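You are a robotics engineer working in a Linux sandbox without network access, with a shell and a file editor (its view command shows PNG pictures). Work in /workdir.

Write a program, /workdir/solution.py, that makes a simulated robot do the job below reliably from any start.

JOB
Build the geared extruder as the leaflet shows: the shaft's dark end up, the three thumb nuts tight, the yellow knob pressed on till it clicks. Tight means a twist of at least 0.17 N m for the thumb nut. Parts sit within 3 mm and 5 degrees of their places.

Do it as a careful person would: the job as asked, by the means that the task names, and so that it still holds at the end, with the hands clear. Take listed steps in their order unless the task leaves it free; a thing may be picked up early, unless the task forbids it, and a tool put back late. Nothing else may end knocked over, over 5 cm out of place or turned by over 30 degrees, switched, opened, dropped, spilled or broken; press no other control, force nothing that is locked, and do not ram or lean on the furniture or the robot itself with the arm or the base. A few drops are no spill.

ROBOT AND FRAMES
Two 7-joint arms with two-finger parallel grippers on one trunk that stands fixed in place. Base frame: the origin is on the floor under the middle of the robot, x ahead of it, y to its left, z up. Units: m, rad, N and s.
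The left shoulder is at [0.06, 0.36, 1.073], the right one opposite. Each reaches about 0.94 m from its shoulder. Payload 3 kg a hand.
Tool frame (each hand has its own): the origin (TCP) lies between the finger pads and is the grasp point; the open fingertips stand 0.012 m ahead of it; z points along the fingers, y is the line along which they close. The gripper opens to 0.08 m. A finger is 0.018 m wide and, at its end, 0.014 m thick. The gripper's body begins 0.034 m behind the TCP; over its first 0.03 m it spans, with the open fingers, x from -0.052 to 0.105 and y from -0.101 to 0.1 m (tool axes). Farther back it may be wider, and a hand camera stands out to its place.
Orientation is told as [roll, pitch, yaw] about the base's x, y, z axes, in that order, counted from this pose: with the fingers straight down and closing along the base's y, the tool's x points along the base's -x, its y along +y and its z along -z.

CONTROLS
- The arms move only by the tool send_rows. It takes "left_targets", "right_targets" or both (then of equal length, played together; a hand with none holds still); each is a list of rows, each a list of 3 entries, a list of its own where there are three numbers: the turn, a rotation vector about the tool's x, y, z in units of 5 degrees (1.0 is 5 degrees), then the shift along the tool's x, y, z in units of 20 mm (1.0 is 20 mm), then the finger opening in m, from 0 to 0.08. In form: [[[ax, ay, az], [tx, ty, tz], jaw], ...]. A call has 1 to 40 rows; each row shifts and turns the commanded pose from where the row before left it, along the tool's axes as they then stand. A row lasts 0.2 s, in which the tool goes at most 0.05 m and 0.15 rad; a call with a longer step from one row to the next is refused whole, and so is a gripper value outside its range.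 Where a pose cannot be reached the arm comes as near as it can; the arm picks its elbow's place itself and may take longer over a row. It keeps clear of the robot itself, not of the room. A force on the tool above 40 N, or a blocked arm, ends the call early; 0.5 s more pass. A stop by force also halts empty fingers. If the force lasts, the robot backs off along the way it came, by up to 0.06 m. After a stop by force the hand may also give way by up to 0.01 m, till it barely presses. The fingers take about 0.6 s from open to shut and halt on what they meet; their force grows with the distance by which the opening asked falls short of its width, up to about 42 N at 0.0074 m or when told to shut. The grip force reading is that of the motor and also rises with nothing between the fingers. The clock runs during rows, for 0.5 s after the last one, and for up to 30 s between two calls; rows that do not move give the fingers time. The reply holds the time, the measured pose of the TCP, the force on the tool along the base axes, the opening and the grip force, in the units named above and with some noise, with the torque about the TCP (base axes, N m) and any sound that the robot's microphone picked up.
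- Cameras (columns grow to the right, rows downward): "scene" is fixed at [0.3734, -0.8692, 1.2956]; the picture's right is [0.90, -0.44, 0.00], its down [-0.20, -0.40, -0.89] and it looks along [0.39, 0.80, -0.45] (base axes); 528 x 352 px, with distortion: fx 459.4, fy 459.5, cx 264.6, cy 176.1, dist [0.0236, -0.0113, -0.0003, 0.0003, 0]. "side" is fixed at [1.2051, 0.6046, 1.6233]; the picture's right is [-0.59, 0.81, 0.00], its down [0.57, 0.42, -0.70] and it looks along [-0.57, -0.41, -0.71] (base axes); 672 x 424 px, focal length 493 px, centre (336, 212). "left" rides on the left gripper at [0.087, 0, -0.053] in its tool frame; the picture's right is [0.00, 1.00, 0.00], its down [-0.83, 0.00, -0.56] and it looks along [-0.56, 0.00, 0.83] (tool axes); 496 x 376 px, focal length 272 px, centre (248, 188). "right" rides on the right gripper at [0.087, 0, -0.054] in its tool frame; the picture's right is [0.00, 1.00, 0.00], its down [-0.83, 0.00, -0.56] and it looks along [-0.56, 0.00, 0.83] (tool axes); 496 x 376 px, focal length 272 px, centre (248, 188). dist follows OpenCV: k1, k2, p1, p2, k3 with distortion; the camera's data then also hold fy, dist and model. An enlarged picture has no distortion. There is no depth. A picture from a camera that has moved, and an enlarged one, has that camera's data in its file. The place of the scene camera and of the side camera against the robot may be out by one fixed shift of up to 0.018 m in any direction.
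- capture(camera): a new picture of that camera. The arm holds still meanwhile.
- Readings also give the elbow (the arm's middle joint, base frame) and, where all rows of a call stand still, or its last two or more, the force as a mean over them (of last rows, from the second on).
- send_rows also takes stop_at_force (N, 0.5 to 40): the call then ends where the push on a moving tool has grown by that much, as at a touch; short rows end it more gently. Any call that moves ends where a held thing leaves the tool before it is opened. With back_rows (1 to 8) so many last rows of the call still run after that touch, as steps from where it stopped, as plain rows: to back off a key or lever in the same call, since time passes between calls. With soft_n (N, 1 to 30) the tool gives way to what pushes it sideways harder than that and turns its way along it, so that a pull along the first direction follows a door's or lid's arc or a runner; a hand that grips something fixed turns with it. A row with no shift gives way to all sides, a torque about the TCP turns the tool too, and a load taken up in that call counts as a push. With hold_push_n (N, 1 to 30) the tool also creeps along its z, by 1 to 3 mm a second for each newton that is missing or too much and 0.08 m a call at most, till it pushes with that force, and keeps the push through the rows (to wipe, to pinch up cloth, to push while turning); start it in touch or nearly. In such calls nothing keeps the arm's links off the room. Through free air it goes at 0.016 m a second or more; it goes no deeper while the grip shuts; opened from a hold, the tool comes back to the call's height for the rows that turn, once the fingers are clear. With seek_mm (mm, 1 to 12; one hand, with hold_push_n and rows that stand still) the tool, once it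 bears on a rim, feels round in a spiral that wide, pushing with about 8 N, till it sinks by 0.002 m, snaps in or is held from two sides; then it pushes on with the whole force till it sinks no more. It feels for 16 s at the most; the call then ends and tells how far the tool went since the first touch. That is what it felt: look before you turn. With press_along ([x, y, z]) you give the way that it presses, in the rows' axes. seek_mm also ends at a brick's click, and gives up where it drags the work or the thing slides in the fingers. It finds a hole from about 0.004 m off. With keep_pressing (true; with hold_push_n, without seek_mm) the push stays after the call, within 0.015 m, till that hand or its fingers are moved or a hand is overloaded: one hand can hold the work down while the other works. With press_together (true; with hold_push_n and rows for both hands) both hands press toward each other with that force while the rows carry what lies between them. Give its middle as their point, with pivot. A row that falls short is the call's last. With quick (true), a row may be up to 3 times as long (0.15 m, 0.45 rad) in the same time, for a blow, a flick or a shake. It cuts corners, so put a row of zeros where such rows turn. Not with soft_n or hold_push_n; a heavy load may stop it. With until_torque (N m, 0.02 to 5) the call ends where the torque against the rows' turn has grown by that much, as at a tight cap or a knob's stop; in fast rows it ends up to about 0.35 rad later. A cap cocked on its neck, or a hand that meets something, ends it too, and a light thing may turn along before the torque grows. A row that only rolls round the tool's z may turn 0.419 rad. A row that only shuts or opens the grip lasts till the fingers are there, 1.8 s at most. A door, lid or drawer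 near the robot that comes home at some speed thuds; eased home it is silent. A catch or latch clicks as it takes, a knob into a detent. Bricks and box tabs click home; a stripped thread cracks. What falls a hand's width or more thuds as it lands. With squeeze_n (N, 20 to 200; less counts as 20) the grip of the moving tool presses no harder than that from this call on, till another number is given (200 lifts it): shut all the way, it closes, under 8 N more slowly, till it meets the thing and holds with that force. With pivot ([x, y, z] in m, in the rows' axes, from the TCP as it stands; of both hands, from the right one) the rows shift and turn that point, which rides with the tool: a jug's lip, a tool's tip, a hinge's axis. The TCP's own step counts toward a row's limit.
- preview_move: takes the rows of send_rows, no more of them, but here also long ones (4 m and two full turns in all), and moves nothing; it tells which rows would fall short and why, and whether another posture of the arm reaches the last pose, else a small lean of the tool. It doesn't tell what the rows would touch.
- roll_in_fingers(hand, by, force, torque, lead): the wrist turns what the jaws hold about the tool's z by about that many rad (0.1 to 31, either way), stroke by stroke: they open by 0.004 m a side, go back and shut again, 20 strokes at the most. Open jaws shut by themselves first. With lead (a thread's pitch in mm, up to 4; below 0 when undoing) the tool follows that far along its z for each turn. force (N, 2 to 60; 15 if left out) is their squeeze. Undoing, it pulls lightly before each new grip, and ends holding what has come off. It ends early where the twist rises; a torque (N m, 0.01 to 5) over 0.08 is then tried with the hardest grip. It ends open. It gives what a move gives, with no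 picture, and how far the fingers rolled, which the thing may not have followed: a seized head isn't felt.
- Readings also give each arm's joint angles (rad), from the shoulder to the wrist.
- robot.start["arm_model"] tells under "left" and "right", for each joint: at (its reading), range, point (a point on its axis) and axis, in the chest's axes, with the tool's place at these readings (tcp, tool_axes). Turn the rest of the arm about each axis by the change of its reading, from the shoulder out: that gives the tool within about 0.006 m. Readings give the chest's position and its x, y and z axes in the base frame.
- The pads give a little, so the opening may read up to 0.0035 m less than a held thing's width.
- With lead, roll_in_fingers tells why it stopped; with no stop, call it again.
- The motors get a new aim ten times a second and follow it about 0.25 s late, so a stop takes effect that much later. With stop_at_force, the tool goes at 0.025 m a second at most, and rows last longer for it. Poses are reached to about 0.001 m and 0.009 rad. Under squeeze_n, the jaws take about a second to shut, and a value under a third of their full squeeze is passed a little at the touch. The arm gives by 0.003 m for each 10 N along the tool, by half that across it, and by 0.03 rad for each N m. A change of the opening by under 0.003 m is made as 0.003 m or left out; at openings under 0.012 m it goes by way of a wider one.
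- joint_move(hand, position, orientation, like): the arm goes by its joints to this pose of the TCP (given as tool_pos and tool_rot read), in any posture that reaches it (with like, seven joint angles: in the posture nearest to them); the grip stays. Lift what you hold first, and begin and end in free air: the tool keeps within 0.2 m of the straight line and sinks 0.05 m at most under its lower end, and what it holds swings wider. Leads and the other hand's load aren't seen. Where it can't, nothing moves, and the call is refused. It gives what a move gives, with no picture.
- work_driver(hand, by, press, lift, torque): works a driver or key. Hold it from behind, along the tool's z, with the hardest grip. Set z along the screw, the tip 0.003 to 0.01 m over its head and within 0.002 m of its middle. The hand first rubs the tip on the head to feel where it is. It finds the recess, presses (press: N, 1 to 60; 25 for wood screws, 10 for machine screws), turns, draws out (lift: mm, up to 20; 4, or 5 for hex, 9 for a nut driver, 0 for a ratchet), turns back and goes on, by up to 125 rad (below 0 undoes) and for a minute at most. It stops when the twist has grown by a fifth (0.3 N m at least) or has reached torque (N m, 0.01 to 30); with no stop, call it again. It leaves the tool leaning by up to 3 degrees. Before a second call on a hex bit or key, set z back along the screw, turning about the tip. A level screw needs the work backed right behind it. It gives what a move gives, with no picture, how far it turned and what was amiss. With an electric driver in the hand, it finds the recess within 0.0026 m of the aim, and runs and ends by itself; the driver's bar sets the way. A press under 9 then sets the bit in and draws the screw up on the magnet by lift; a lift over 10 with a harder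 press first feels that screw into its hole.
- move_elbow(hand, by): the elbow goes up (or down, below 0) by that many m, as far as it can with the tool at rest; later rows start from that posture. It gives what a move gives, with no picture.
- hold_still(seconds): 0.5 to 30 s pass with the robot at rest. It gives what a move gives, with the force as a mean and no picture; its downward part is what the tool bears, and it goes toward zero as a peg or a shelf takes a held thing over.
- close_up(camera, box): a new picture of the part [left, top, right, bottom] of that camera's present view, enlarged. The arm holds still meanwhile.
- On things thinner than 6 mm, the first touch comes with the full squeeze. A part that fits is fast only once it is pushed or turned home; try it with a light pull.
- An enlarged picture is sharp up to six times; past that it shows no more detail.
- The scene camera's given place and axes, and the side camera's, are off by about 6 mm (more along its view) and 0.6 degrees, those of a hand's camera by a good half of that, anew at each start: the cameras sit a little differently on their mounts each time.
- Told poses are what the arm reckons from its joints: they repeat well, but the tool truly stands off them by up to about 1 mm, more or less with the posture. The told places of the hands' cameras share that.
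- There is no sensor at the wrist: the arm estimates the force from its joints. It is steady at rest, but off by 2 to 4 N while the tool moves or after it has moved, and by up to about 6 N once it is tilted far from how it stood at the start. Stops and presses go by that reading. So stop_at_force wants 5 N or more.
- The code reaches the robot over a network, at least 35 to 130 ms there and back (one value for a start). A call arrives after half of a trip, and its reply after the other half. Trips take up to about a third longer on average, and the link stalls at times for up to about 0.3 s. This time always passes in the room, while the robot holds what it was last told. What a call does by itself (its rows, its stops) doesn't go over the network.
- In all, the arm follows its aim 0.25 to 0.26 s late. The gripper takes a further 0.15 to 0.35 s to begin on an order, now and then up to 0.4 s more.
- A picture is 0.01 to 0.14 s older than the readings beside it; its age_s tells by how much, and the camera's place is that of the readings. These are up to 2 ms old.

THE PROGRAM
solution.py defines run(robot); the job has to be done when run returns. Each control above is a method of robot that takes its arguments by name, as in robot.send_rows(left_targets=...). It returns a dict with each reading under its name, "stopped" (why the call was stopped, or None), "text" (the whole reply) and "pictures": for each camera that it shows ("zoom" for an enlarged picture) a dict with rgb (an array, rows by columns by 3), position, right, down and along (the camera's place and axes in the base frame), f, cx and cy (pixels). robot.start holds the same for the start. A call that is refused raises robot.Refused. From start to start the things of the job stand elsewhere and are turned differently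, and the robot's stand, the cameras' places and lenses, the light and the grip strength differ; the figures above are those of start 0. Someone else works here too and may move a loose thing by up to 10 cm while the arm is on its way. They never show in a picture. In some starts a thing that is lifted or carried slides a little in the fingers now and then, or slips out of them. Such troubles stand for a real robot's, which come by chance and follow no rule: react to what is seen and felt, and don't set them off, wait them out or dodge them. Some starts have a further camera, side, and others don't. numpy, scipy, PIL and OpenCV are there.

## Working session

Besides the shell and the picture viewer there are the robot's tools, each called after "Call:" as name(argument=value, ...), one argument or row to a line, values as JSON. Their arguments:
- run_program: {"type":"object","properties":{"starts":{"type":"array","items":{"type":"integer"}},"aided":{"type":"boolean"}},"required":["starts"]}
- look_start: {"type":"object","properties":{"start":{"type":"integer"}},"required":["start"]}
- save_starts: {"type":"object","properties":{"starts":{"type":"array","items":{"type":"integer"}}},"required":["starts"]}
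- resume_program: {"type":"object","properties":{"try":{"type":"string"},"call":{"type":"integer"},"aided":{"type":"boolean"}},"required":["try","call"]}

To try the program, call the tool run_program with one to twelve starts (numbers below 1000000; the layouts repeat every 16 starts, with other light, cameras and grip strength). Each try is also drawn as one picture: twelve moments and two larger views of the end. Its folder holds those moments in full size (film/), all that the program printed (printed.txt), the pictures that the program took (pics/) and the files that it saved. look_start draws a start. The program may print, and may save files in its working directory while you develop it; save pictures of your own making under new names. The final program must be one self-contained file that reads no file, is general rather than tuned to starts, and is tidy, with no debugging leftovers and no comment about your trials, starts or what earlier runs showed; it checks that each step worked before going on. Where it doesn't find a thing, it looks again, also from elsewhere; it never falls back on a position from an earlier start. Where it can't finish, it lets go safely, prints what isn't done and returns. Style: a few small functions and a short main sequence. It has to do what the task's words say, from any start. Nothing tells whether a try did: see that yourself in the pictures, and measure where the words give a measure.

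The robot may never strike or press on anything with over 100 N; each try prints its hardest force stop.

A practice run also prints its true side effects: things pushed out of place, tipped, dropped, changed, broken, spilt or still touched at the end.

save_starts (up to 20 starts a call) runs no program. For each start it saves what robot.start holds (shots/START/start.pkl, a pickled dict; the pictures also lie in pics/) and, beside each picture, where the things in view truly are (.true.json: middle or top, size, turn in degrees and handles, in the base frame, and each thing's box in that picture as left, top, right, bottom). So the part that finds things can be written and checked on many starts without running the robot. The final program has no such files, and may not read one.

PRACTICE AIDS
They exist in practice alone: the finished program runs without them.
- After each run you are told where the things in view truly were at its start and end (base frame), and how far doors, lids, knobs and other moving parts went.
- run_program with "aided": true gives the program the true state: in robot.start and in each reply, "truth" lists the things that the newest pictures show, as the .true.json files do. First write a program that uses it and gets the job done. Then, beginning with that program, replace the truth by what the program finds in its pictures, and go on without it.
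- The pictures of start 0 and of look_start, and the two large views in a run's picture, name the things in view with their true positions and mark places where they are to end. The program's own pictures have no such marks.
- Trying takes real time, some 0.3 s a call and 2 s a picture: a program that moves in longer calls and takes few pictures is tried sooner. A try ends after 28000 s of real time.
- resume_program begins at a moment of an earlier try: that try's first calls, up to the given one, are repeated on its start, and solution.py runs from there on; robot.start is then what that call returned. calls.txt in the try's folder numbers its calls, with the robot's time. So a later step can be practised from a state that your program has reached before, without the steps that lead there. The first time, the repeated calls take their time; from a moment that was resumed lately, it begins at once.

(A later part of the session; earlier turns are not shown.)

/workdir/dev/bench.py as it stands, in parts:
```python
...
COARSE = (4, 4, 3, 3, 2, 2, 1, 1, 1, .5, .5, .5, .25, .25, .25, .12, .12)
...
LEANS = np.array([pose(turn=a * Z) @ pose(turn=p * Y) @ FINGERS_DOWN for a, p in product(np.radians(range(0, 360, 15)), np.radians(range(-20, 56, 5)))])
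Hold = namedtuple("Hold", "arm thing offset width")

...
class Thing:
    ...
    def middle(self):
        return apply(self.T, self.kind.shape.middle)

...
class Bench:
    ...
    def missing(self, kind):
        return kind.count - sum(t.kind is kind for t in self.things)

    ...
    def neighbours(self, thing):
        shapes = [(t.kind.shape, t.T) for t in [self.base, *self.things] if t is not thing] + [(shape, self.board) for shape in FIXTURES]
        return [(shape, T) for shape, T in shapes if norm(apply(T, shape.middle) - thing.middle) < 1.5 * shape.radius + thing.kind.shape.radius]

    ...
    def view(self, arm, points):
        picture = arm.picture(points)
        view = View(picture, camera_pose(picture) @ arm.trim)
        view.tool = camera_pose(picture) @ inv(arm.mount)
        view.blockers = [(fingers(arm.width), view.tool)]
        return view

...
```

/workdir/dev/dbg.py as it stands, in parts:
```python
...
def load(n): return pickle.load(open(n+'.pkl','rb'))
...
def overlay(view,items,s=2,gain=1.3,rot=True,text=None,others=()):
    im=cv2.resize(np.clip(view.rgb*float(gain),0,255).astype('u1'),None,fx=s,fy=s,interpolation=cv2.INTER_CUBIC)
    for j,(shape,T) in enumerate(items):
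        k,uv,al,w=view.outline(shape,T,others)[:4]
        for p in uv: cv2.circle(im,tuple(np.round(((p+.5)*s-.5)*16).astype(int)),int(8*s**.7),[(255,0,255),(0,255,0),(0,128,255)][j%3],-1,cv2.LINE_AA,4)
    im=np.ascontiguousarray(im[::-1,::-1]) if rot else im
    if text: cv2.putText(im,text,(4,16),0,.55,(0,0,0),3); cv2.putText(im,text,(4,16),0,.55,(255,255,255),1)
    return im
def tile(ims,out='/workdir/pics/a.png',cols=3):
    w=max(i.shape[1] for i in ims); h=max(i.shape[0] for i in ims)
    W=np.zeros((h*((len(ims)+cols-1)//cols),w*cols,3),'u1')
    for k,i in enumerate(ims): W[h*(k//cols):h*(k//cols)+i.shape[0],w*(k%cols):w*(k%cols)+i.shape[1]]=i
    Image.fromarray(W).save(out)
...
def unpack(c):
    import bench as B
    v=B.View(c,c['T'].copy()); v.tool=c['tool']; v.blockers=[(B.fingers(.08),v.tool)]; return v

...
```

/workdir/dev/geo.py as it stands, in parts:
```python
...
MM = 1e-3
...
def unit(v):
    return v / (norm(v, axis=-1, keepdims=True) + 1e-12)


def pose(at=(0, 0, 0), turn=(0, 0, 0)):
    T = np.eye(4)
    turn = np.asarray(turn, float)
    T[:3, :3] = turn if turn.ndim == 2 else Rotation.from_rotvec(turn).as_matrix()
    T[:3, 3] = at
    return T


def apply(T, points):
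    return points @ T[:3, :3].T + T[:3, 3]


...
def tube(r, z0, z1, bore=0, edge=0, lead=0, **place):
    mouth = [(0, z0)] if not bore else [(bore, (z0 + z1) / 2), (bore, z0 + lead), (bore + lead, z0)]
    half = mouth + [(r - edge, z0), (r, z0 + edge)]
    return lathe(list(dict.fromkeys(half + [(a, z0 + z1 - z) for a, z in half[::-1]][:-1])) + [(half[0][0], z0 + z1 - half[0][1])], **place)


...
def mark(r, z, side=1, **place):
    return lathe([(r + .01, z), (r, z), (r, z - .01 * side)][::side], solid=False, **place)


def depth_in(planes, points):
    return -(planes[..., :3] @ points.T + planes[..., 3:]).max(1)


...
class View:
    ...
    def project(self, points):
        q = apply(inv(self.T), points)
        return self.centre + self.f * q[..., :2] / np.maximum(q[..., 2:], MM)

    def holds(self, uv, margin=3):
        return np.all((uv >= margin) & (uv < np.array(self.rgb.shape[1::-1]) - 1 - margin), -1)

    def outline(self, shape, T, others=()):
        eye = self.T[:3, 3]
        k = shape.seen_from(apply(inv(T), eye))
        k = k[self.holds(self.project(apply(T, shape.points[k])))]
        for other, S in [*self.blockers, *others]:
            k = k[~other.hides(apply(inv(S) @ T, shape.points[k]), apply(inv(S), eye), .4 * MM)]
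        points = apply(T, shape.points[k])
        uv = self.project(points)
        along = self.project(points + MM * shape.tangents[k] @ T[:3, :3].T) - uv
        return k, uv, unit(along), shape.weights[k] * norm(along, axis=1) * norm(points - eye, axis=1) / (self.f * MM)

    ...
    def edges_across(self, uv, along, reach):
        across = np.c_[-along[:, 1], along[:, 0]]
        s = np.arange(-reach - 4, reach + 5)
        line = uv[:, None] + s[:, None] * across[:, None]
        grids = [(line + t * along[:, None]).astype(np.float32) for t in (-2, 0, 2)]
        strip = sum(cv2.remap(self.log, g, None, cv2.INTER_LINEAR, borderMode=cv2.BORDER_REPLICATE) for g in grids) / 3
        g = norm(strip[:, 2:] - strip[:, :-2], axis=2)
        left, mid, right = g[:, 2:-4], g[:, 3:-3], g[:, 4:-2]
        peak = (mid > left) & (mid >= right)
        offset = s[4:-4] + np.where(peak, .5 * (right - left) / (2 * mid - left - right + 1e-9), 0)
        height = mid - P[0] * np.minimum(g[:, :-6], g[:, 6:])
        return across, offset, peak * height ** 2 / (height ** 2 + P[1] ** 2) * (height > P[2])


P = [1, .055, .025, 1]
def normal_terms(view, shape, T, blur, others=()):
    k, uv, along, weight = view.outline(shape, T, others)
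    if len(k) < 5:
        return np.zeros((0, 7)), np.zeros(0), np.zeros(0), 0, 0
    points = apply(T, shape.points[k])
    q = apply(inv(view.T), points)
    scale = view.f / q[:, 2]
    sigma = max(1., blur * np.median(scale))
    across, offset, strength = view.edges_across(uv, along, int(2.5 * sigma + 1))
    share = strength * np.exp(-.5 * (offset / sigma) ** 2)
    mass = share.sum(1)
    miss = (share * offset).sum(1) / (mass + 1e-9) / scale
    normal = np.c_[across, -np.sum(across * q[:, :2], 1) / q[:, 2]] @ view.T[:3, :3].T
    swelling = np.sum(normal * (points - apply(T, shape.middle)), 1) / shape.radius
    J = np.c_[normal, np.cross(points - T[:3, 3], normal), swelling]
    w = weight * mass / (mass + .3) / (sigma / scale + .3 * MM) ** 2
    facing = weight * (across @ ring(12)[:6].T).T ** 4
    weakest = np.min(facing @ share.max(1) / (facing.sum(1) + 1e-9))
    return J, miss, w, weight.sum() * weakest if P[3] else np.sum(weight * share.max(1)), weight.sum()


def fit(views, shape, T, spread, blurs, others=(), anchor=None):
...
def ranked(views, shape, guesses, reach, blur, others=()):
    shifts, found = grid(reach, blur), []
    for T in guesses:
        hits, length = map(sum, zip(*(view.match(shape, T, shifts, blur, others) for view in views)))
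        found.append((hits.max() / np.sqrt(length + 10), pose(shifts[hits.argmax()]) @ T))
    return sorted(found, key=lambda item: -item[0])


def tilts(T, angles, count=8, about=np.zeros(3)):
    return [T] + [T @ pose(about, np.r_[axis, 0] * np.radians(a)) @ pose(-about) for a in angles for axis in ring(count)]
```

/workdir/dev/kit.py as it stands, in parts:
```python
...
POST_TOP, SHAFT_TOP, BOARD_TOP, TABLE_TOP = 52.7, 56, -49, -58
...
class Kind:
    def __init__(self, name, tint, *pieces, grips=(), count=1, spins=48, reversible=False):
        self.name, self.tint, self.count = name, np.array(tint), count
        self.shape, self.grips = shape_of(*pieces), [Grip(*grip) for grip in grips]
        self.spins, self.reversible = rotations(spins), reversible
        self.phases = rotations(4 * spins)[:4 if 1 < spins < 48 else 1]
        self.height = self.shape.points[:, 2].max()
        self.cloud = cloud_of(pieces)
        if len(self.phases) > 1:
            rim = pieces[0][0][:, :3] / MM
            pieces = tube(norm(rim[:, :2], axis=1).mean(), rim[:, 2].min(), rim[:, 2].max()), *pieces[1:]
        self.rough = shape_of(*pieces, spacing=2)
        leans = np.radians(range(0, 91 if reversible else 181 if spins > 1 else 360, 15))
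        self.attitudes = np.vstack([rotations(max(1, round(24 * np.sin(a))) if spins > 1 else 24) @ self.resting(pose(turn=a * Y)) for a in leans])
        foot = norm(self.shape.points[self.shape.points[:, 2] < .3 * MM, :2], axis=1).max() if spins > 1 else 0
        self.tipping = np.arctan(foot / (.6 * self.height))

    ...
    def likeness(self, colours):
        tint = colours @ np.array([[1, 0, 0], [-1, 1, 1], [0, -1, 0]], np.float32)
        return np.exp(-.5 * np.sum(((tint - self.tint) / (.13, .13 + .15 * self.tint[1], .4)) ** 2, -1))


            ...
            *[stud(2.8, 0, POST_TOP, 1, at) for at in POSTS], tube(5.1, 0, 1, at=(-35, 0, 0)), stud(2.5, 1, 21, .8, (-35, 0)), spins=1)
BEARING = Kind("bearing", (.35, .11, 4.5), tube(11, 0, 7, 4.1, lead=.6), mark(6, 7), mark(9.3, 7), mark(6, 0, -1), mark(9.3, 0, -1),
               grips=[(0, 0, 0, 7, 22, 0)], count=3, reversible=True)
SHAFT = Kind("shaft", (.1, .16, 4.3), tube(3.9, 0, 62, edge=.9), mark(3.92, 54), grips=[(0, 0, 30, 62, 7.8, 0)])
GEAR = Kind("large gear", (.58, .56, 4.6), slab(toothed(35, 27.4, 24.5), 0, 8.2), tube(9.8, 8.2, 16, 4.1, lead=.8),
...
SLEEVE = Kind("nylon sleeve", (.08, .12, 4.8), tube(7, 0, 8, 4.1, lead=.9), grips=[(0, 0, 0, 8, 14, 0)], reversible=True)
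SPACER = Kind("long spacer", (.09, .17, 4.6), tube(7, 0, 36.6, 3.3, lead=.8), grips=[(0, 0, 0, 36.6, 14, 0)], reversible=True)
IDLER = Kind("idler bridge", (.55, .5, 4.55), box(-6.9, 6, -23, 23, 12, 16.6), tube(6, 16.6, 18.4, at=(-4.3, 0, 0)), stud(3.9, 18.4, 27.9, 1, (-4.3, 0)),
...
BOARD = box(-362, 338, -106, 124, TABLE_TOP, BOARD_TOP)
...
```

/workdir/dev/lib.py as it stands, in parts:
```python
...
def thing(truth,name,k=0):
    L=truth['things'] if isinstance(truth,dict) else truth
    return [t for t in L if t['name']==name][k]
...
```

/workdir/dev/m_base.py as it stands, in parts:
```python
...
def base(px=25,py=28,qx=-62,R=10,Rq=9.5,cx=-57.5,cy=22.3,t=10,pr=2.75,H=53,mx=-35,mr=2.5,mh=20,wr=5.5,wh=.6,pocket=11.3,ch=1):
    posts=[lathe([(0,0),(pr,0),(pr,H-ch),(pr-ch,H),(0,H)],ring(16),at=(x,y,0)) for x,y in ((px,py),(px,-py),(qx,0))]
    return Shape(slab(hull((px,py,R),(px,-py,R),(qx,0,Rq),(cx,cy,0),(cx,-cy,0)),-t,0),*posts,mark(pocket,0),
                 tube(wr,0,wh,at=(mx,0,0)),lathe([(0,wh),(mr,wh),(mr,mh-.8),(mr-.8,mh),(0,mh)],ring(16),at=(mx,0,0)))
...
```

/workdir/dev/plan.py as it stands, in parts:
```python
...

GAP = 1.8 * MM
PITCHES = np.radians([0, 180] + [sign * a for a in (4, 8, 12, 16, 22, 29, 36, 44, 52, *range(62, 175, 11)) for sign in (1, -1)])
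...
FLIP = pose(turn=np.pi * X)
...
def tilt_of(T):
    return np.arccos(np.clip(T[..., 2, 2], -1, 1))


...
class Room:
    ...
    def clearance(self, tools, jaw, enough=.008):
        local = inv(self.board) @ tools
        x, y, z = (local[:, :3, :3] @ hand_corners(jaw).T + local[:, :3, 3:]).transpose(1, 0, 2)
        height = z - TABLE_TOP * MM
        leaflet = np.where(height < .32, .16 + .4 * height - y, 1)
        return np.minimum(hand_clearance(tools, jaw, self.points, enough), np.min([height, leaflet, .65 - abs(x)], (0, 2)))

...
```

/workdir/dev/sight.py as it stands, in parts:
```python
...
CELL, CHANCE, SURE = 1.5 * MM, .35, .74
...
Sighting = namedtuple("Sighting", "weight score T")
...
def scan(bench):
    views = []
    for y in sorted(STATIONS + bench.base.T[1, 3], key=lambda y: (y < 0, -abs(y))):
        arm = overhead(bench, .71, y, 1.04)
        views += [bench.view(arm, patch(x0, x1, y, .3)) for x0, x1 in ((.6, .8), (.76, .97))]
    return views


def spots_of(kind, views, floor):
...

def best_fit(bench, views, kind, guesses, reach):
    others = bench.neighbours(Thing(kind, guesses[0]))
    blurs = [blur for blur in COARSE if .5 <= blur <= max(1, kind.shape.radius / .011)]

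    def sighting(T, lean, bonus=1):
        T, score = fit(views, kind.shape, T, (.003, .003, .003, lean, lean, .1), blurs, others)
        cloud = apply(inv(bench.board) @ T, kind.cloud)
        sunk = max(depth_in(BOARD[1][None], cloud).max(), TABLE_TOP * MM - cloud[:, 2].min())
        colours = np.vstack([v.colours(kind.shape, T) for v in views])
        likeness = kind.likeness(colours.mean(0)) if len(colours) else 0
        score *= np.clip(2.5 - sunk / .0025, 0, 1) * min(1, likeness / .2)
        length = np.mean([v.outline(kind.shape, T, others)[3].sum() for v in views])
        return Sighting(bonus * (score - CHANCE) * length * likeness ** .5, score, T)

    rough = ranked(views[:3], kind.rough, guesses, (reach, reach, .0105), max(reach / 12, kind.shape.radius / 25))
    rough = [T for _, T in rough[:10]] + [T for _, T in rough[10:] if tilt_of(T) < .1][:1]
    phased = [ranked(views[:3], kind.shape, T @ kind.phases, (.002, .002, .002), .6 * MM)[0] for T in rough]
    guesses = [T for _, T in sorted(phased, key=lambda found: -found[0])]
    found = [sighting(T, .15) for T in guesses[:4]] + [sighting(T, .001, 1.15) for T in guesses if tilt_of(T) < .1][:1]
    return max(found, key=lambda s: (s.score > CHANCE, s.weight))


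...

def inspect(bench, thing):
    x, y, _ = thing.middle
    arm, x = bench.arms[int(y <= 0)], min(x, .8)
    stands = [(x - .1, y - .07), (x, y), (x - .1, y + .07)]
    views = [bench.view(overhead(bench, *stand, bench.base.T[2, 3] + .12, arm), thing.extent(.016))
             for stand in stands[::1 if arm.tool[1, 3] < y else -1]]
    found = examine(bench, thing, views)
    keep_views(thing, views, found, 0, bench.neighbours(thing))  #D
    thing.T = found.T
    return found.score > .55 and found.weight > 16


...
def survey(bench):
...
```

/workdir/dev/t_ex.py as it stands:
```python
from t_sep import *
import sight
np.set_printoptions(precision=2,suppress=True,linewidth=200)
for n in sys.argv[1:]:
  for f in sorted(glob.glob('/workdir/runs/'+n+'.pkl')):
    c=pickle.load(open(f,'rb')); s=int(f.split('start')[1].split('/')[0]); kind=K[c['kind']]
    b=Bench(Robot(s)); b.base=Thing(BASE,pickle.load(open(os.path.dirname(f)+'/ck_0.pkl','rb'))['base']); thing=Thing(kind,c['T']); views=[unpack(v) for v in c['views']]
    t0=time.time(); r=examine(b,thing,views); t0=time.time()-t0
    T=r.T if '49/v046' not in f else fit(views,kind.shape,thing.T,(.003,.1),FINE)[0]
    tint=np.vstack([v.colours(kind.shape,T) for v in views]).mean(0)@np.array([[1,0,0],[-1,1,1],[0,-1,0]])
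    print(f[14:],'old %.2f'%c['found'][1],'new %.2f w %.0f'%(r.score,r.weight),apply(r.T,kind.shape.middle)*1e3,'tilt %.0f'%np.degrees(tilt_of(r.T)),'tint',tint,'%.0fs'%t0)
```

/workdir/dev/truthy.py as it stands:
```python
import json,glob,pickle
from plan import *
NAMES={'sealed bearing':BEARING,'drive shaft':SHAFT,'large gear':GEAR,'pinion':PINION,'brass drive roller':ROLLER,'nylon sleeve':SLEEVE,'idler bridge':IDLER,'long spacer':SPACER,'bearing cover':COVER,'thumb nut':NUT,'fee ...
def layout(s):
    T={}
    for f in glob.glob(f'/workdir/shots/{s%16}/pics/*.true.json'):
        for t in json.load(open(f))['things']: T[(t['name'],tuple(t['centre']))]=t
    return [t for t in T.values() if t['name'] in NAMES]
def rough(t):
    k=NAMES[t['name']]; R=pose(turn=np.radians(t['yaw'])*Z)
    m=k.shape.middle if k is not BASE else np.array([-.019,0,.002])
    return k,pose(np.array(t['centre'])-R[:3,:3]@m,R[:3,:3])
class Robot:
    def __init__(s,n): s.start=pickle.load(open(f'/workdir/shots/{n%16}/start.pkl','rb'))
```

```bash
cd /workdir/dev; python3 - <<'E'
s=open('geo.py').read()
s=s.replace("height = mid - P[0] * np.minimum","height = mid - np.minimum").replace("(height ** 2 + P[1] ** 2) * (height > P[2])","(height ** 2 + .055 ** 2) * (height > .025)").replace("P = [1, .055, .025, 1]\n","").replace("weight.sum() * weakest if P[3] else np.sum(weight * share.max(1)), weight.sum()","weakest * weight.sum(), weight.sum()")
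s=s.replace('''        for other, S in [*self.blockers, *others]:''','''        for other, S in [*(b for b in self.blockers if b[0] is not shape), *others]:''')
s=s[:s.index("\n\ndef tilts(")]
open('geo.py','w').write(s)

s=open('kit.py').read()
s=s.replace("count=1, spins=48, reversible=False):","count=1, spins=48, reversible=False, mirrors=False):")
s=s.replace("        self.name, self.tint, self.count = name, np.array(tint), count\n","        self.name, self.tint, self.count = name, np.array(tint), count\n        self.tint_spread = (.24 if mirrors else .13, .13 + .15 * tint[1], .4)\n")
s=s.replace("(tint - self.tint) / (.13, .13 + .15 * self.tint[1], .4))","(tint - self.tint) / self.tint_spread)")
s=s.replace('tube(11, 0, 7, 4.1, lead=.6), mark(6, 7), mark(9.3, 7), mark(6, 0, -1), mark(9.3, 0, -1)','tube(11, 0, 7, 4.15, .25, .6), mark(5.8, 7), mark(9.3, 7), mark(5.8, 0, -1), mark(9.3, 0, -1)')
s=s.replace('Kind("shaft", (.1, .16, 4.3), tube(3.9, 0, 62, edge=.9), mark(3.92, 54), grips=[(0, 0, 30, 62, 7.8, 0)])','Kind("shaft", (.03, .14, 4.2), tube(3.9, 0, 62, edge=.9), mark(3.92, 54), grips=[(0, 0, 30, 62, 7.8, 0)], mirrors=True)')
s=s.replace('grips=[(0, 0, 0, 36.6, 14, 0)], reversible=True)','grips=[(0, 0, 0, 36.6, 14, 0)], reversible=True, mirrors=True)').replace('"long spacer", (.09, .17, 4.6)','"long spacer", (.05, .13, 4.6)')
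open('kit.py','w').write(s)

s=open('sight.py').read()
old=s[s.index("def best_fit("):s.index("def inspect(")]
new='''def sighting(bench, views, kind, T, blurs, lean=.15, bonus=1):
    others = bench.neighbours(Thing(kind, T))
    T, score = fit(views, kind.shape, T, (.003, .003, .003, lean, lean, .1), blurs, others)
    cloud = apply(inv(bench.board) @ T, kind.cloud)
    sunk = max(depth_in(BOARD[1][None], cloud).max(), TABLE_TOP * MM - cloud[:, 2].min(), cloud[:, 1].max() - LEAFLET)
    colours = np.vstack([v.colours(kind.shape, T) for v in views])
    likeness = kind.likeness(colours.mean(0)) if len(colours) else 0
    score *= np.clip(2.5 - sunk / .0025, 0, 1) * min(1, likeness / .2)
    length = np.mean([v.outline(kind.shape, T, others)[3].sum() for v in views])
    return Sighting(bonus * (score - CHANCE) * length * likeness ** .5, score, T)


def likeliest(sightings):
    return max(sightings, key=lambda s: (s.score > CHANCE, s.weight))


def best_fit(bench, views, kind, guesses, reach):
    blurs = [blur for blur in COARSE if .5 <= blur <= max(1, kind.shape.radius / .011)]
    rough = ranked(views[:3], kind.rough, guesses, (reach, reach, .0105), max(reach / 12, kind.shape.radius / 25))
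    rough = [T for _, T in rough[:10]] + [T for _, T in rough[10:] if tilt_of(T) < .1][:1]
    phased = [ranked(views[:3], kind.shape, T @ kind.phases, (.002, .002, .002), .6 * MM)[0] for T in rough]
    guesses = [T for _, T in sorted(phased, key=lambda found: -found[0])]
    level = [sighting(bench, views, kind, T, blurs, .001, 1.15) for T in [T for T in guesses if tilt_of(T) < .1][:1]]
    return likeliest(level + [sighting(bench, views, kind, T, blurs) for T in guesses[:4]])


def locate(bench, views, kind, spot, reach):
    guesses = pose(spot) @ kind.attitudes
    level = best_fit(bench, views, kind, guesses[abs(guesses[:, 2, 2]) > .99], reach)
    return level if level.score > SURE else best_fit(bench, views, kind, guesses, reach)


def end_darkness(views, T):
    spots = apply(T, np.outer((49, 51, 56.5, 58.5), Z) * MM)
    pixels = [(v, np.rint(v.project(spots)).astype(int)) for v in views]
    return sum(v.log[uv[:, 1], uv[:, 0]].sum(1) @ (1, 1, -1, -1) for v, uv in pixels if v.holds(uv).all())


def examine(bench, thing, views):
    spot = np.r_[thing.middle[:2], max(apply(thing.T, thing.kind.cloud)[:, 2].min(), bench.base.T[2, 3] + BOARD_TOP * MM)]
    found = locate(bench, views, thing.kind, spot, .009)
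    for jolt in [*JOLTS, *JOLTS] if found.score < SURE else ():
        found = likeliest([found, sighting(bench, views, thing.kind, jolt @ found.T, (.25, .25, .25, .25, .5))])
    if thing.kind is SHAFT:
        return found._replace(T=max(found.T, found.T @ pose(SHAFT.height * Z) @ FLIP, key=lambda T: end_darkness(views, T)))
    return found


'''
s=s.replace(old,new); open('sight.py','w').write(s)
s=open('bench.py').read()
s=s.replace('Hold = namedtuple','JOLTS = [pose(side * .8 * MM * axis) for axis in (X, Y, Z) for side in (1, -1)]\nHold = namedtuple'); open('bench.py','w').write(s)
s=open('plan.py').read()
s=s.replace("GAP = 1.8 * MM","GAP, LEAFLET = 1.8 * MM, .16").replace(".16 + .4 * height","LEAFLET + .4 * height"); open('plan.py','w').write(s)
E
python3 t_ex.py '031_start63/v*spacer' '031_start49/v0[24]6*shaft' '030_start47/v*spacer' '031_start54/v*spacer' '030_start38/v*spacer'
```

```text
031_start63/v027_spacer.pkl old 0.46 new 0.35 w 0 [695.83 -67.45 753.2 ] tilt 76 tint [0.08 0.17 5.02] 1s
031_start63/v028_spacer.pkl old 0.73 new 0.76 w 58 [ 669.43 -215.55  747.16] tilt 91 tint [-0.02  0.07  4.72] 1s
031_start63/v072_spacer.pkl old 0.39 new 0.73 w 52 [ 669.57 -215.59  746.92] tilt 90 tint [-0.03  0.07  4.74] 1s
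031_start63/v074_spacer.pkl old 0.41 new 0.32 w -3 [702.04 -73.92 745.6 ] tilt 86 tint [0.05 0.14 5.07] 1s
031_start63/v075_spacer.pkl old 0.38 new 0.30 w -5 [ 702.12 -136.24  745.3 ] tilt 87 tint [0.06 0.14 5.1 ] 1s
031_start63/v076_spacer.pkl old 0.56 new 0.73 w 54 [ 669.45 -215.59  747.22] tilt 89 tint [-0.03  0.07  4.69] 1s
031_start63/v078_spacer.pkl old 0.48 new 0.75 w 56 [ 669.26 -215.67  747.16] tilt 90 tint [-0.03  0.07  4.68] 1s
031_start63/v080_spacer.pkl old 0.39 new 0.33 w -3 [702.34 -73.86 745.33] tilt 86 tint [0.05 0.14 5.03] 1s
031_start63/v081_spacer.pkl old 0.39 new 0.28 w -7 [ 702.65 -136.99  744.64] tilt 85 tint [0.06 0.14 5.07] 1s
031_start63/v082_spacer.pkl old 0.64 new 0.00 w -33 [ 954.02 -305.85  768.58] tilt 28 tint [0.04 0.08 5.11] 1s
031_start49/v026_shaft.pkl old 0.77 new 0.74 w 50 [744.81 205.56 778.66] tilt 0 tint [0.07 0.1  4.14] 1s
031_start49/v046_shaft.pkl old 0.12 new 0.70 w 41 [641.28  52.69 769.81] tilt 180 tint [-0.23  0.1   4.08] 1s
030_start47/v027_spacer.pkl old 0.24 new 0.30 w -6 [696.23 -72.57 752.84] tilt 58 tint [0.12 0.16 5.04] 1s
030_start47/v028_spacer.pkl old 0.00 new 0.41 w 5 [754.    23.02 753.08] tilt 42 tint [0.33 0.1  4.49] 1s
030_start47/v029_spacer.pkl old 0.17 new 0.00 w -35 [ 957.47 -292.34  773.31] tilt 26 tint [0.06 0.07 4.2 ] 1s
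030_start47/v030_spacer.pkl old 0.58 new 0.68 w 47 [ 670.25 -215.7   746.7 ] tilt 89 tint [0.01 0.06 4.7 ] 1s
031_start54/v027_spacer.pkl old 0.58 new 0.29 w -7 [701.37 -22.38 745.97] tilt 81 tint [0.09 0.16 5.02] 1s
030_start38/v034_spacer.pkl old 0.33 new 0.31 w -4 [694.92 -22.76 753.78] tilt 84 tint [0.11 0.18 5.02] 1s
030_start38/v035_spacer.pkl old 0.36 new 0.30 w -5 [701.39 -22.06 745.98] tilt 81 tint [0.1  0.17 5.08] 1s
030_start38/v036_spacer.pkl old 0.22 new 0.35 w -0 [695.54  25.83 752.31] tilt 83 tint [0.11 0.2  5.09] 1s
030_start38/v037_spacer.pkl old 0.13 new 0.24 w -9 [819.96 214.94 758.61] tilt 83 tint [0.24 0.24 4.57] 1s
030_start38/v038_spacer.pkl old 0.37 new 0.00 w -33 [966.89 197.74 762.04] tilt 34 tint [0.06 0.1  5.18] 1s
030_start38/v039_spacer.pkl old 0.15 new 0.26 w -9 [ 708.64 -348.62  744.07] tilt 88 tint [0.19 0.3  4.76] 1s
030_start38/v040_spacer.pkl old 0.53 new 0.00 w -37 [976.75  54.38 756.35] tilt 91 tint [0.06 0.11 5.13] 1s
```

```bash
cd /workdir/dev; python3 - <<'E'
s=open('sight.py').read()
old=s[s.index("def end_darkness("):s.index("def examine(")]
new='''def end_darkness(view, T):
    facing = unit(apply(inv(T), view.T[:3, 3]) * (1, 1, 0))
    uv = view.project(apply(T, (np.outer((49, 51, 56.5, 58.5), Z) + 3.9 * facing) * MM))
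    u, v = np.rint(uv).astype(int).T
    return view.log[v, u].sum(1) @ (1, 1, -1, -1) if view.holds(uv).all() else 0


'''
s=s.replace(old,new).replace("key=lambda T: end_darkness(views, T))","key=lambda T: sum(end_darkness(v, T) for v in views))"); open('sight.py','w').write(s)
E
python3 t_ex.py '031_start49/v046*shaft' '031_start5[0134]/v02*shaft'; cat t_scan.py t_surv.py t_spots.py; python3 -c "
from truthy import *
for s in (6,15): print([t for t in layout(s) if 'spacer' in t['name']])"; ls /workdir/runs/0*/v*scan.pkl | cut -d/ -f4 | uniq | tr '\n' ' '
```

```text
031_start49/v046_shaft.pkl old 0.12 new 0.70 w 41 [641.28  52.69 769.81] tilt 0 tint [-0.23  0.1   4.08] 1s
031_start50/v026_shaft.pkl old 0.89 new 0.91 w 71 [744.83 205.53 780.38] tilt 0 tint [0.1  0.13 4.25] 0s
031_start51/v026_shaft.pkl old 0.87 new 0.88 w 68 [745.54 404.52 779.5 ] tilt 0 tint [0.07 0.12 4.22] 0s
031_start53/v026_shaft.pkl old 0.85 new 0.87 w 66 [745.3  304.76 779.89] tilt 0 tint [0.1  0.14 4.28] 0s
031_start54/v026_shaft.pkl old 0.86 new 0.88 w 70 [745.74 304.94 780.33] tilt 0 tint [0.08 0.14 4.25] 0s
import sys,time,glob
from dbg import *
from work import *
from truthy import *
np.set_printoptions(precision=1,suppress=True,linewidth=170)
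def scan_of(s):
    s={1:17,2:18,4:20}.get(s,s)
    c=pickle.load(open(sorted(glob.glob('/workdir/runs/*_start%d/scan.pkl'%s))[-1],'rb'))
    return c['base'],[v for v in map(unpack,c['views']) if abs(v.T[1,3]-c['base'][1,3])<.53]
def mosaic(base,views,res=.0006,z=.749):
    xs=np.arange(.98,.59,-res); ys=np.arange(base[1,3]+.47,base[1,3]-.47,-res); P=np.stack([*np.meshgrid(xs,ys,indexing='ij'),np.full((len(xs),len(ys)),z)],-1)
    out=np.zeros((len(xs),len(ys),3),'u1'); best=np.full(out.shape[:2],-1.)
    for v in views:
        uv=v.project(P).astype('f4'); m=np.minimum(uv,np.array(v.rgb.shape[1::-1])-uv).min(-1)
        k=(m>best)&(m>0); out[k]=cv2.remap(v.rgb,uv,None,cv2.INTER_LINEAR)[k]; best[k]=m[k]
    return out
if __name__=='__main__':
    tile([mosaic(*scan_of(int(s))) for s in sys.argv[1:]],cols=1)
from t_scan import *
import sight
for s in map(int,sys.argv[1:]):
    base,views=scan_of(s); t0=time.time(); b=Bench(Robot(s)); b.base=Thing(BASE,base); ref=pickle.load(open('/tmp/ref%d.pkl'%s,'rb')); log=[]
    def inspect(b,t):
        R=[T for n,T,_,_ in ref if n==t.kind.name]; d=[norm(apply(T,t.kind.shape.middle)-t.middle) for T in R]; j=np.argmin(d)
        log.append(t.kind.name.split()[-1][:4]+('%.0f'%(d[j]/MM) if d[j]<.009 else '!'))
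        if d[j]<.009: t.T=R[j]; return True
    sight.inspect=inspect; sight.scan=lambda b:views; sight.keep_views=lambda *a:0
    survey(b); print(s,' '.join(log),'MISSING',[k.name for k in KINDS if b.missing(k)],'%.0fs'%(time.time()-t0),flush=True)
from t_scan import *
import sight
for s in map(int,sys.argv[1:]):
    base,views=scan_of(s); t0=time.time()
    floor=apply(base,np.stack([*np.meshgrid(np.arange(-.52,.52,CELL),np.arange(-.2,.15,CELL)),np.full((234,694),-.045)],-1))
    C=clues(views,floor); ref=pickle.load(open('/tmp/ref%d.pkl'%s,'rb')); out=[]; things=[Thing(BASE,base)]
    for k in KINDS:
        P=peaks(C[k],floor,90); o=[]
        taken=np.vstack([apply(t.T,t.kind.cloud) for t in things])
        P=np.array([p for p in P if norm(taken[:,:2]-p[:2],axis=1).min()>.006])
        for n,T,_,_ in ref:
            if n==k.name:
                d=norm((P-apply(T,k.shape.middle))[:,:2],axis=1); j=np.flatnonzero(d<k.shape.radius+.002)
                o.append('%d:%.0f'%(j[0],d[j[0]]/MM) if len(j) else 'NONE%.0f'%(d.min()/MM)); things.append(Thing(k,T))
        out.append(k.name.split()[-1][:4]+' '+','.join(o))
    print(s,' | '.join(out),'%.1fs'%(time.time()-t0))
[{'name': 'long spacer', 'centre': [0.662, -0.197, 0.746], 'size': [0.014, 0.014, 0.037], 'yaw': 97.0, 'tilt': 90, 'foot_top_z': [0.737, 0.756]}]
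[{'name': 'long spacer', 'centre': [0.67, -0.215, 0.746], 'size': [0.014, 0.014, 0.037], 'yaw': 94.0, 'tilt': 90, 'foot_top_z': [0.737, 0.756], 'box': [0, 189, 6, 201]}]
030_start32 030_start33 030_start35 030_start37 030_start38 030_start45 030_start46 030_start47 031_start48 031_start49 031_start50 031_start51 031_start53 031_start54 031_start55 031_start56 031_start58 031_start59 031_start61 031_start63 
```

```bash
cd /workdir/dev; cat > t_surv.py <<'E'
from t_scan import *
import sight
def scan_in(run):
    c=pickle.load(open(sorted(glob.glob('/workdir/runs/%s/v*scan.pkl'%run))[0],'rb')); return c['base'],[unpack(v) for v in c['views']]
if __name__=='__main__':
  only=sys.argv[1].split(',')
  for run in sys.argv[2:]:
    s=int(run.split('start')[1]); base,views=scan_in(run); t0=time.time(); b=Bench(Robot(s)); b.base=Thing(BASE,base); log=[]; L=layout(s)
    if only!=['all']:
        for t in L:
            k,T=rough(t)
            if k is not BASE and k.name.split()[-1] not in only and b.missing(k) and all(norm(x.middle-t['centre'])>.005 for x in b.things): b.things.append(Thing(k,T))
    def inspect(b,t):
        d=min(norm(x['centre']-t.middle) for x in L if NAMES[x['name']] is t.kind)
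        log.append(t.kind.name.split()[-1][:4]+('%.0f'%(d/MM) if d<.011 else '!')); return d<.011
    sight.inspect=inspect; sight.scan=lambda b:views; sight.keep_views=lambda *a:0
    survey(b); print(s,' '.join(log),'MISSING',[k.name for k in KINDS if b.missing(k)],'%.0fs'%(time.time()-t0),flush=True)
E
python3 t_surv.py spacer 031_start54 030_start38 & python3 t_surv.py spacer 031_start63 030_start47; wait
```

```text
63 spac7 MISSING [] 5s
47 spac! spac7 MISSING [] 8s
54 spac! spac! spac! MISSING ['long spacer'] 15s
38 spac! spac! spac8 MISSING [] 4s
```

```bash
cd /workdir/dev; cat > t_one.py <<'E'
from t_surv import *
run,name=sys.argv[1:3]; s=int(run.split('start')[1]); base,views=scan_in(run); b=Bench(Robot(s)); b.base=Thing(BASE,base)
kind=[k for k in KINDS if k.name.endswith(name)][0]; t=[t for t in layout(s) if NAMES[t['name']] is kind][0]; c=np.array(t['centre'])
spots=spots_of(kind,views,apply(b.board,FLOOR)); d=norm((spots-c)[:,:2],axis=1); js=np.flatnonzero(d<.03); print(js,d[js]/MM); ims=[]
for spot in [*spots[js[:3]],c]:
    near=sorted((v for v in views if v.holds(v.project(spot),10)),key=lambda v:norm(v.project(spot)-v.centre))[:4]
    f=locate(b,near,kind,np.r_[spot[:2],.749],kind.shape.radius); print('%.2f %.0f'%f[:2],(apply(f.T,kind.shape.middle)-c)/MM,np.degrees(tilt_of(f.T)))
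    for v in near:
        u,w=np.rint(v.project(c)).astype(int); ims.append(overlay(v,[(kind.shape,f.T)],s=3,rot=False)[max(0,3*w-150):3*w+150,max(0,3*u-150):3*u+150])
tile(ims,cols=4)
E
python3 t_one.py 031_start54 spacer
```

```text
[15 26] [20.7 19. ]
-1.91 0 [ 0.9  0.2 -0.1] 84.95169222186044
17.17 0 [ 0.6 -0.1  1.3] 92.68262672832239
-0.96 0 [ 0.5 -1.3  0.9] 89.24929856439793
```

View /workdir/pics/a.png

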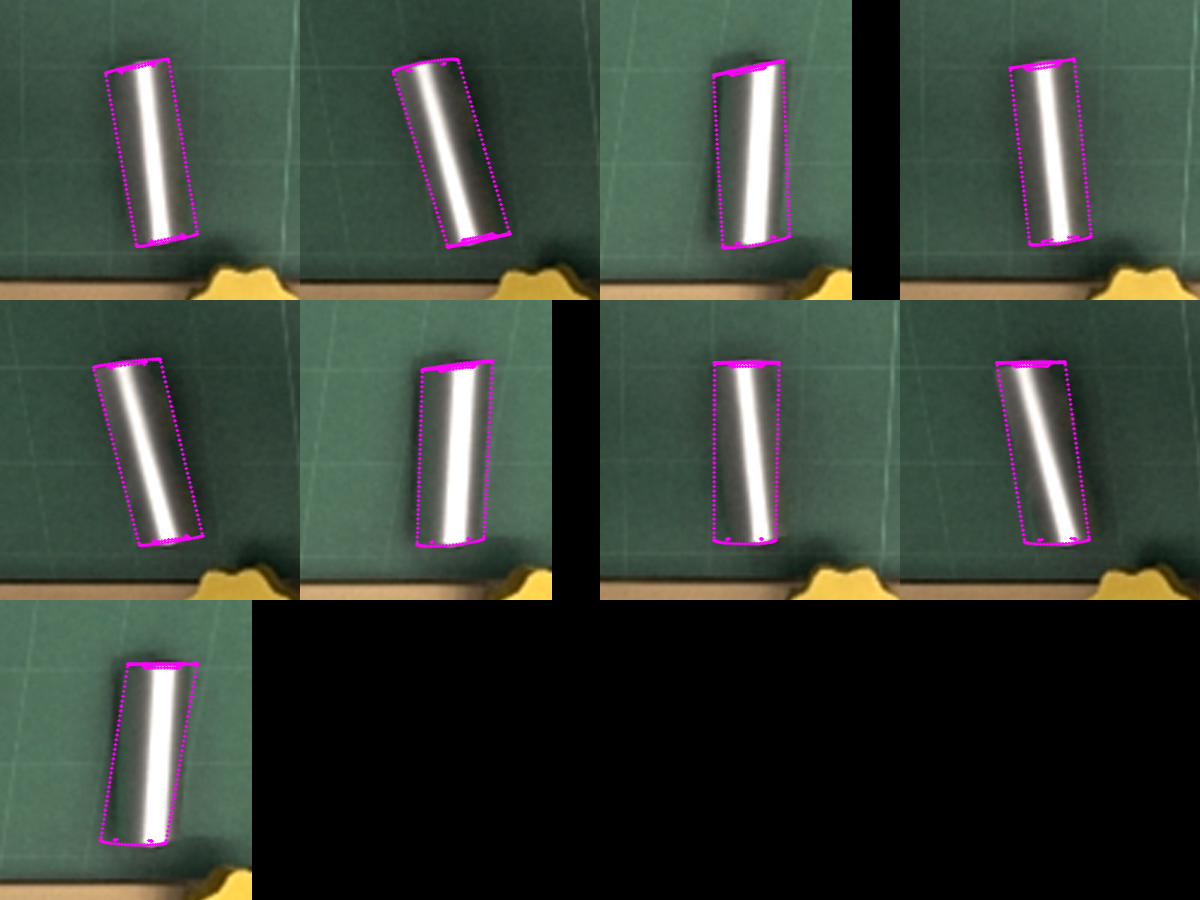

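```bash
cd /workdir; for s in 55 58; do echo "--- $s"; sed -n '/checkpoint 0 /,$p' runs/031_start$s/log.txt | head -22 | cut -c1-160; done; sed -n '/checkpoint 0 /,$p' runs/031_start53/log.txt | sed -n 7,20p | cut -c1-160
```

```text
--- 55
== checkpoint 0 call 144 t 222
   costs [8.1, 7.2, 2.6]
bearing direct left cost 8.1 g 5.1 tilt 0>0 lean 29>29 w22 tcp [ 1.5  0.  18.8] z -2.0 closing 112 call 144 cpu 74
    f028_bearing score 0.64 moved [ 0.9  -0.67 -0.23] turned [ 0.3  0.5 -0.9] at [745.2 124.1 754.6] tilt 0.6
   at grasp [-0.   0.1 -0. ] [-0.1  0.1  0. ] F [-2.0, -0.2, 0.2] w 0.0319 c148 t245 
   lifted   [-0.1  0.2 20.1] [-0.1  0.   0.1] F [-1.7, 0.9, -1.4] w 0.0204 c150 t248 
    f029_bearing score 0.59 moved [-0.4   1.63  0.62] turned [0.9 0.7 0.1] at [793.9 -14.1 873.5] tilt 1.1
   in hand [ 1.14  0.24 -1.36] [ 0.17  1.09 -0.22]
    f030_base score 0.78 moved [ 0.81  0.1  -0.34] turned [ 0. -0. -0.] at [794.9 -15.3 797.7] tilt 0.1
   slid     [ 0.6 -0.   1.8] [ 0.1 -0.  -0. ] F [-2.6, 0.9, 4.6] w 0.0204 c154 t257 
   feel     [ 0.5 -0.1  1.1] [ 0.  -0.1  0.1] F [-4.4, 1.3, 9.2] w 0.0204 c155 t258 
   feel     [ 0.6 -0.1  1.1] [ 0.  -0.1  0.1] F [-3.3, 1.1, 6.3] w 0.0204 c156 t259 
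   feel     [ 0.4 -0.1  1.1] [-0.1 -0.2  0. ] F [1.2, 0.2, 5.7] w 0.0204 c157 t260 
   feel     [ 0.2 -0.5  1. ] [-0.   0.3  0.1] F [-5.6, 1.8, 5.0] w 0.0202 c158 t262 
   feel     [ 0.3 -0.7  1. ] [ 0.2 -0.   0. ] F [-3.0, -1.2, 4.7] w 0.0202 c159 t263 
   feel     [-0.8  0.6  0.8] [-0.2 -0.4 -0.1] F [2.5, -3.7, 5.0] w 0.0202 c160 t265 
   feel     [-1.1  1.4  0.7] [-0.   0.3 -0.1] F [0.4, -1.2, 6.4] w 0.0204 c161 t266 
    f031_bearing score 0.42 moved [ 0.02 -1.25  1.81] turned [3.5 1.1 0. ] at [795.5 -17.  877. ] tilt 3.9
   in hand [-1.92 -0.44 -0.99] [-0.28  3.68  0.14]
    f032_base score 0.14 moved [-1.91  4.31 -0.08] turned [-0.3 -0.1 -0. ] at [793.  -11.  797.7] tilt 0.3
The bearing: the base is not where it was.
    [call 167 stopped: stopped in row 13 (left hand): the force on the tool passed its limit at 46 N (the readings are from after the stop)]
--- 58
== checkpoint 0 call 143 t 288
   costs [7.1, 5.4, 2.6]
bearing direct right cost 7.1 g 4.9 tilt 0>0 lean 16>16 w22 tcp [ 4.1  0.  18. ] z -2.0 closing -158 call 143 cpu 173
    f028_bearing score 0.65 moved [ 1.52  0.53 -0.27] turned [-0.   0.4 -0.2] at [746.2  75.3 754.2] tilt 0.4
   at grasp [-0.7 -0.3 -0.3] [ 0.  -0.4  0.3] F [0.2, -0.7, -2.0] w 0.0319 c147 t307 
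   lifted   [-0.   0.1 19.8] [ 0.  -0.4  0.3] F [0.4, 1.0, -1.8] w 0.02 c149 t310 
    f029_bearing score 0.68 moved [-1.22 -0.77  1.08] turned [-0.3 -0.1  0. ] at [793.8 -65.2 873. ] tilt 0.3
   in hand [ 1.07 -0.24 -1.43] [ 0.31  0.08 -0.12]
    f030_base score 0.75 moved [ 1.29 -0.17 -0.09] turned [-0.  -0.1  0.2] at [795.9 -64.9 797.3] tilt 0.1
   slid     [0.7 0.4 2.4] [ 0.2 -0.   0.1] F [-0.8, -1.4, 0.7] w 0.02 c153 t320 
   feel     [ 0.2  0.1 -0.3] [-0.2 -0.2 -0.1] F [-2.2, -3.3, 9.3] w 0.02 c154 t321 
   feel     [ 0.2  0.  -0.4] [ 0.1  0.  -0.1] F [-3.2, -2.7, 6.9] w 0.02 c155 t322 
   feel     [-0.2 -0.1 -0.7] [ 0.1 -0.1 -0. ] F [3.8, -0.5, 5.2] w 0.02 c156 t324 
   feel     [-0.4 -0.2 -0.8] [-0.   0.1  0. ] F [-2.6, -0.5, 6.1] w 0.02 c157 t325 
   feel     [ 0.2  0.1 -0.6] [-0.2  0.3 -0.1] F [-5.4, -2.8, 5.9] w 0.02 c158 t326 
   feel     [ 0.6  0.6 -0.6] [-0.3 -0.  -0.1] F [2.9, -1.8, 4.5] w 0.02 c159 t328 
   feel     [-0.5  0.9 -1.1] [ 0.6 -0.3  0.3] F [6.1, 1.6, 5.3] w 0.02 c160 t329 
    f031_bearing score 0.60 moved [-1.27 -0.68  0.56] turned [ 0.7 -1.8  0.1] at [794.6 -66.1 874.7] tilt 2.2
   in hand [ 1.21 -0.13 -0.95] [ 0.04 -1.92 -0.09]
    f032_base score 0.12 moved [-5.06  0.7  -0.14] turned [0.4 0.5 0.8] at [790.8 -64.2 797.2] tilt 0.7
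The bearing: the base is not where it was.
    v033_bearing score 0.70 like 0.00 weight 16 at [644.4  46.  743.6] tilt 12.8 low -2.0
    f029_bearing score 0.58 moved [ 1.16 -1.26 -0.12] turned [-0.3 -0.4 -0.1] at [795.3 -16.9 872.5] tilt 0.4
   in hand [-1.36  0.58  0.89] [-0.15 -0.43  0.23]
    f030_base score 0.75 moved [ 0.37 -0.28 -0.4 ] turned [ 0.  -0.  -0.1] at [795.3 -15.5 797.4] tilt 0.1
   slid     [ 0.4 -0.2  1.9] [-0.3 -0.4  0.1] F [-0.2, -1.8, 5.8] w 0.0202 c158 t331 
   feel     [ 0.8 -0.9  0. ] [-0.  -0.1 -0. ] F [0.0, -2.6, 7.4] w 0.02 c159 t332 
    f031_base score 0.77 moved [ 0.01  0.23 -0.04] turned [-0.   0.   0.1] at [795.3 -15.3 797.4] tilt 0.1
    f032_bearing score 0.64 moved [0.41 0.12 2.69] turned [4.9 1.6 0.3] at [795.7 -15.2 794.1] tilt 5.3
   seated at [-0.12  0.41  2.69]
   push right cost 0.4 pitch 0 tcp [ -0.01 -42.    13.4 ]
    f033_base score 0.82 moved [-0.43  0.46  0.83] turned [ 0.1 -0.1  0.1] at [794.9 -14.8 798.2] tilt 0.1
    [call 169 stopped: stopped in row 11 (right hand): force]
   pushed   [2.5 0.5 3.3] [ 0.5 -3.  -0.4] F [0.2, -2.6, 3.1] w 0.08 c169 t353 
    f034_base score 0.84 moved [ 0.7   0.53 -0.01] turned [-0.   0.1  0. ] at [795.6 -14.3 798.2] tilt 0.1
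    f035_bearing score 0.80 moved [-0.79  1.03  6.71] turned [ 1.9  0.4 -0.2] at [794.8 -13.2 798.9] tilt 2.0
```

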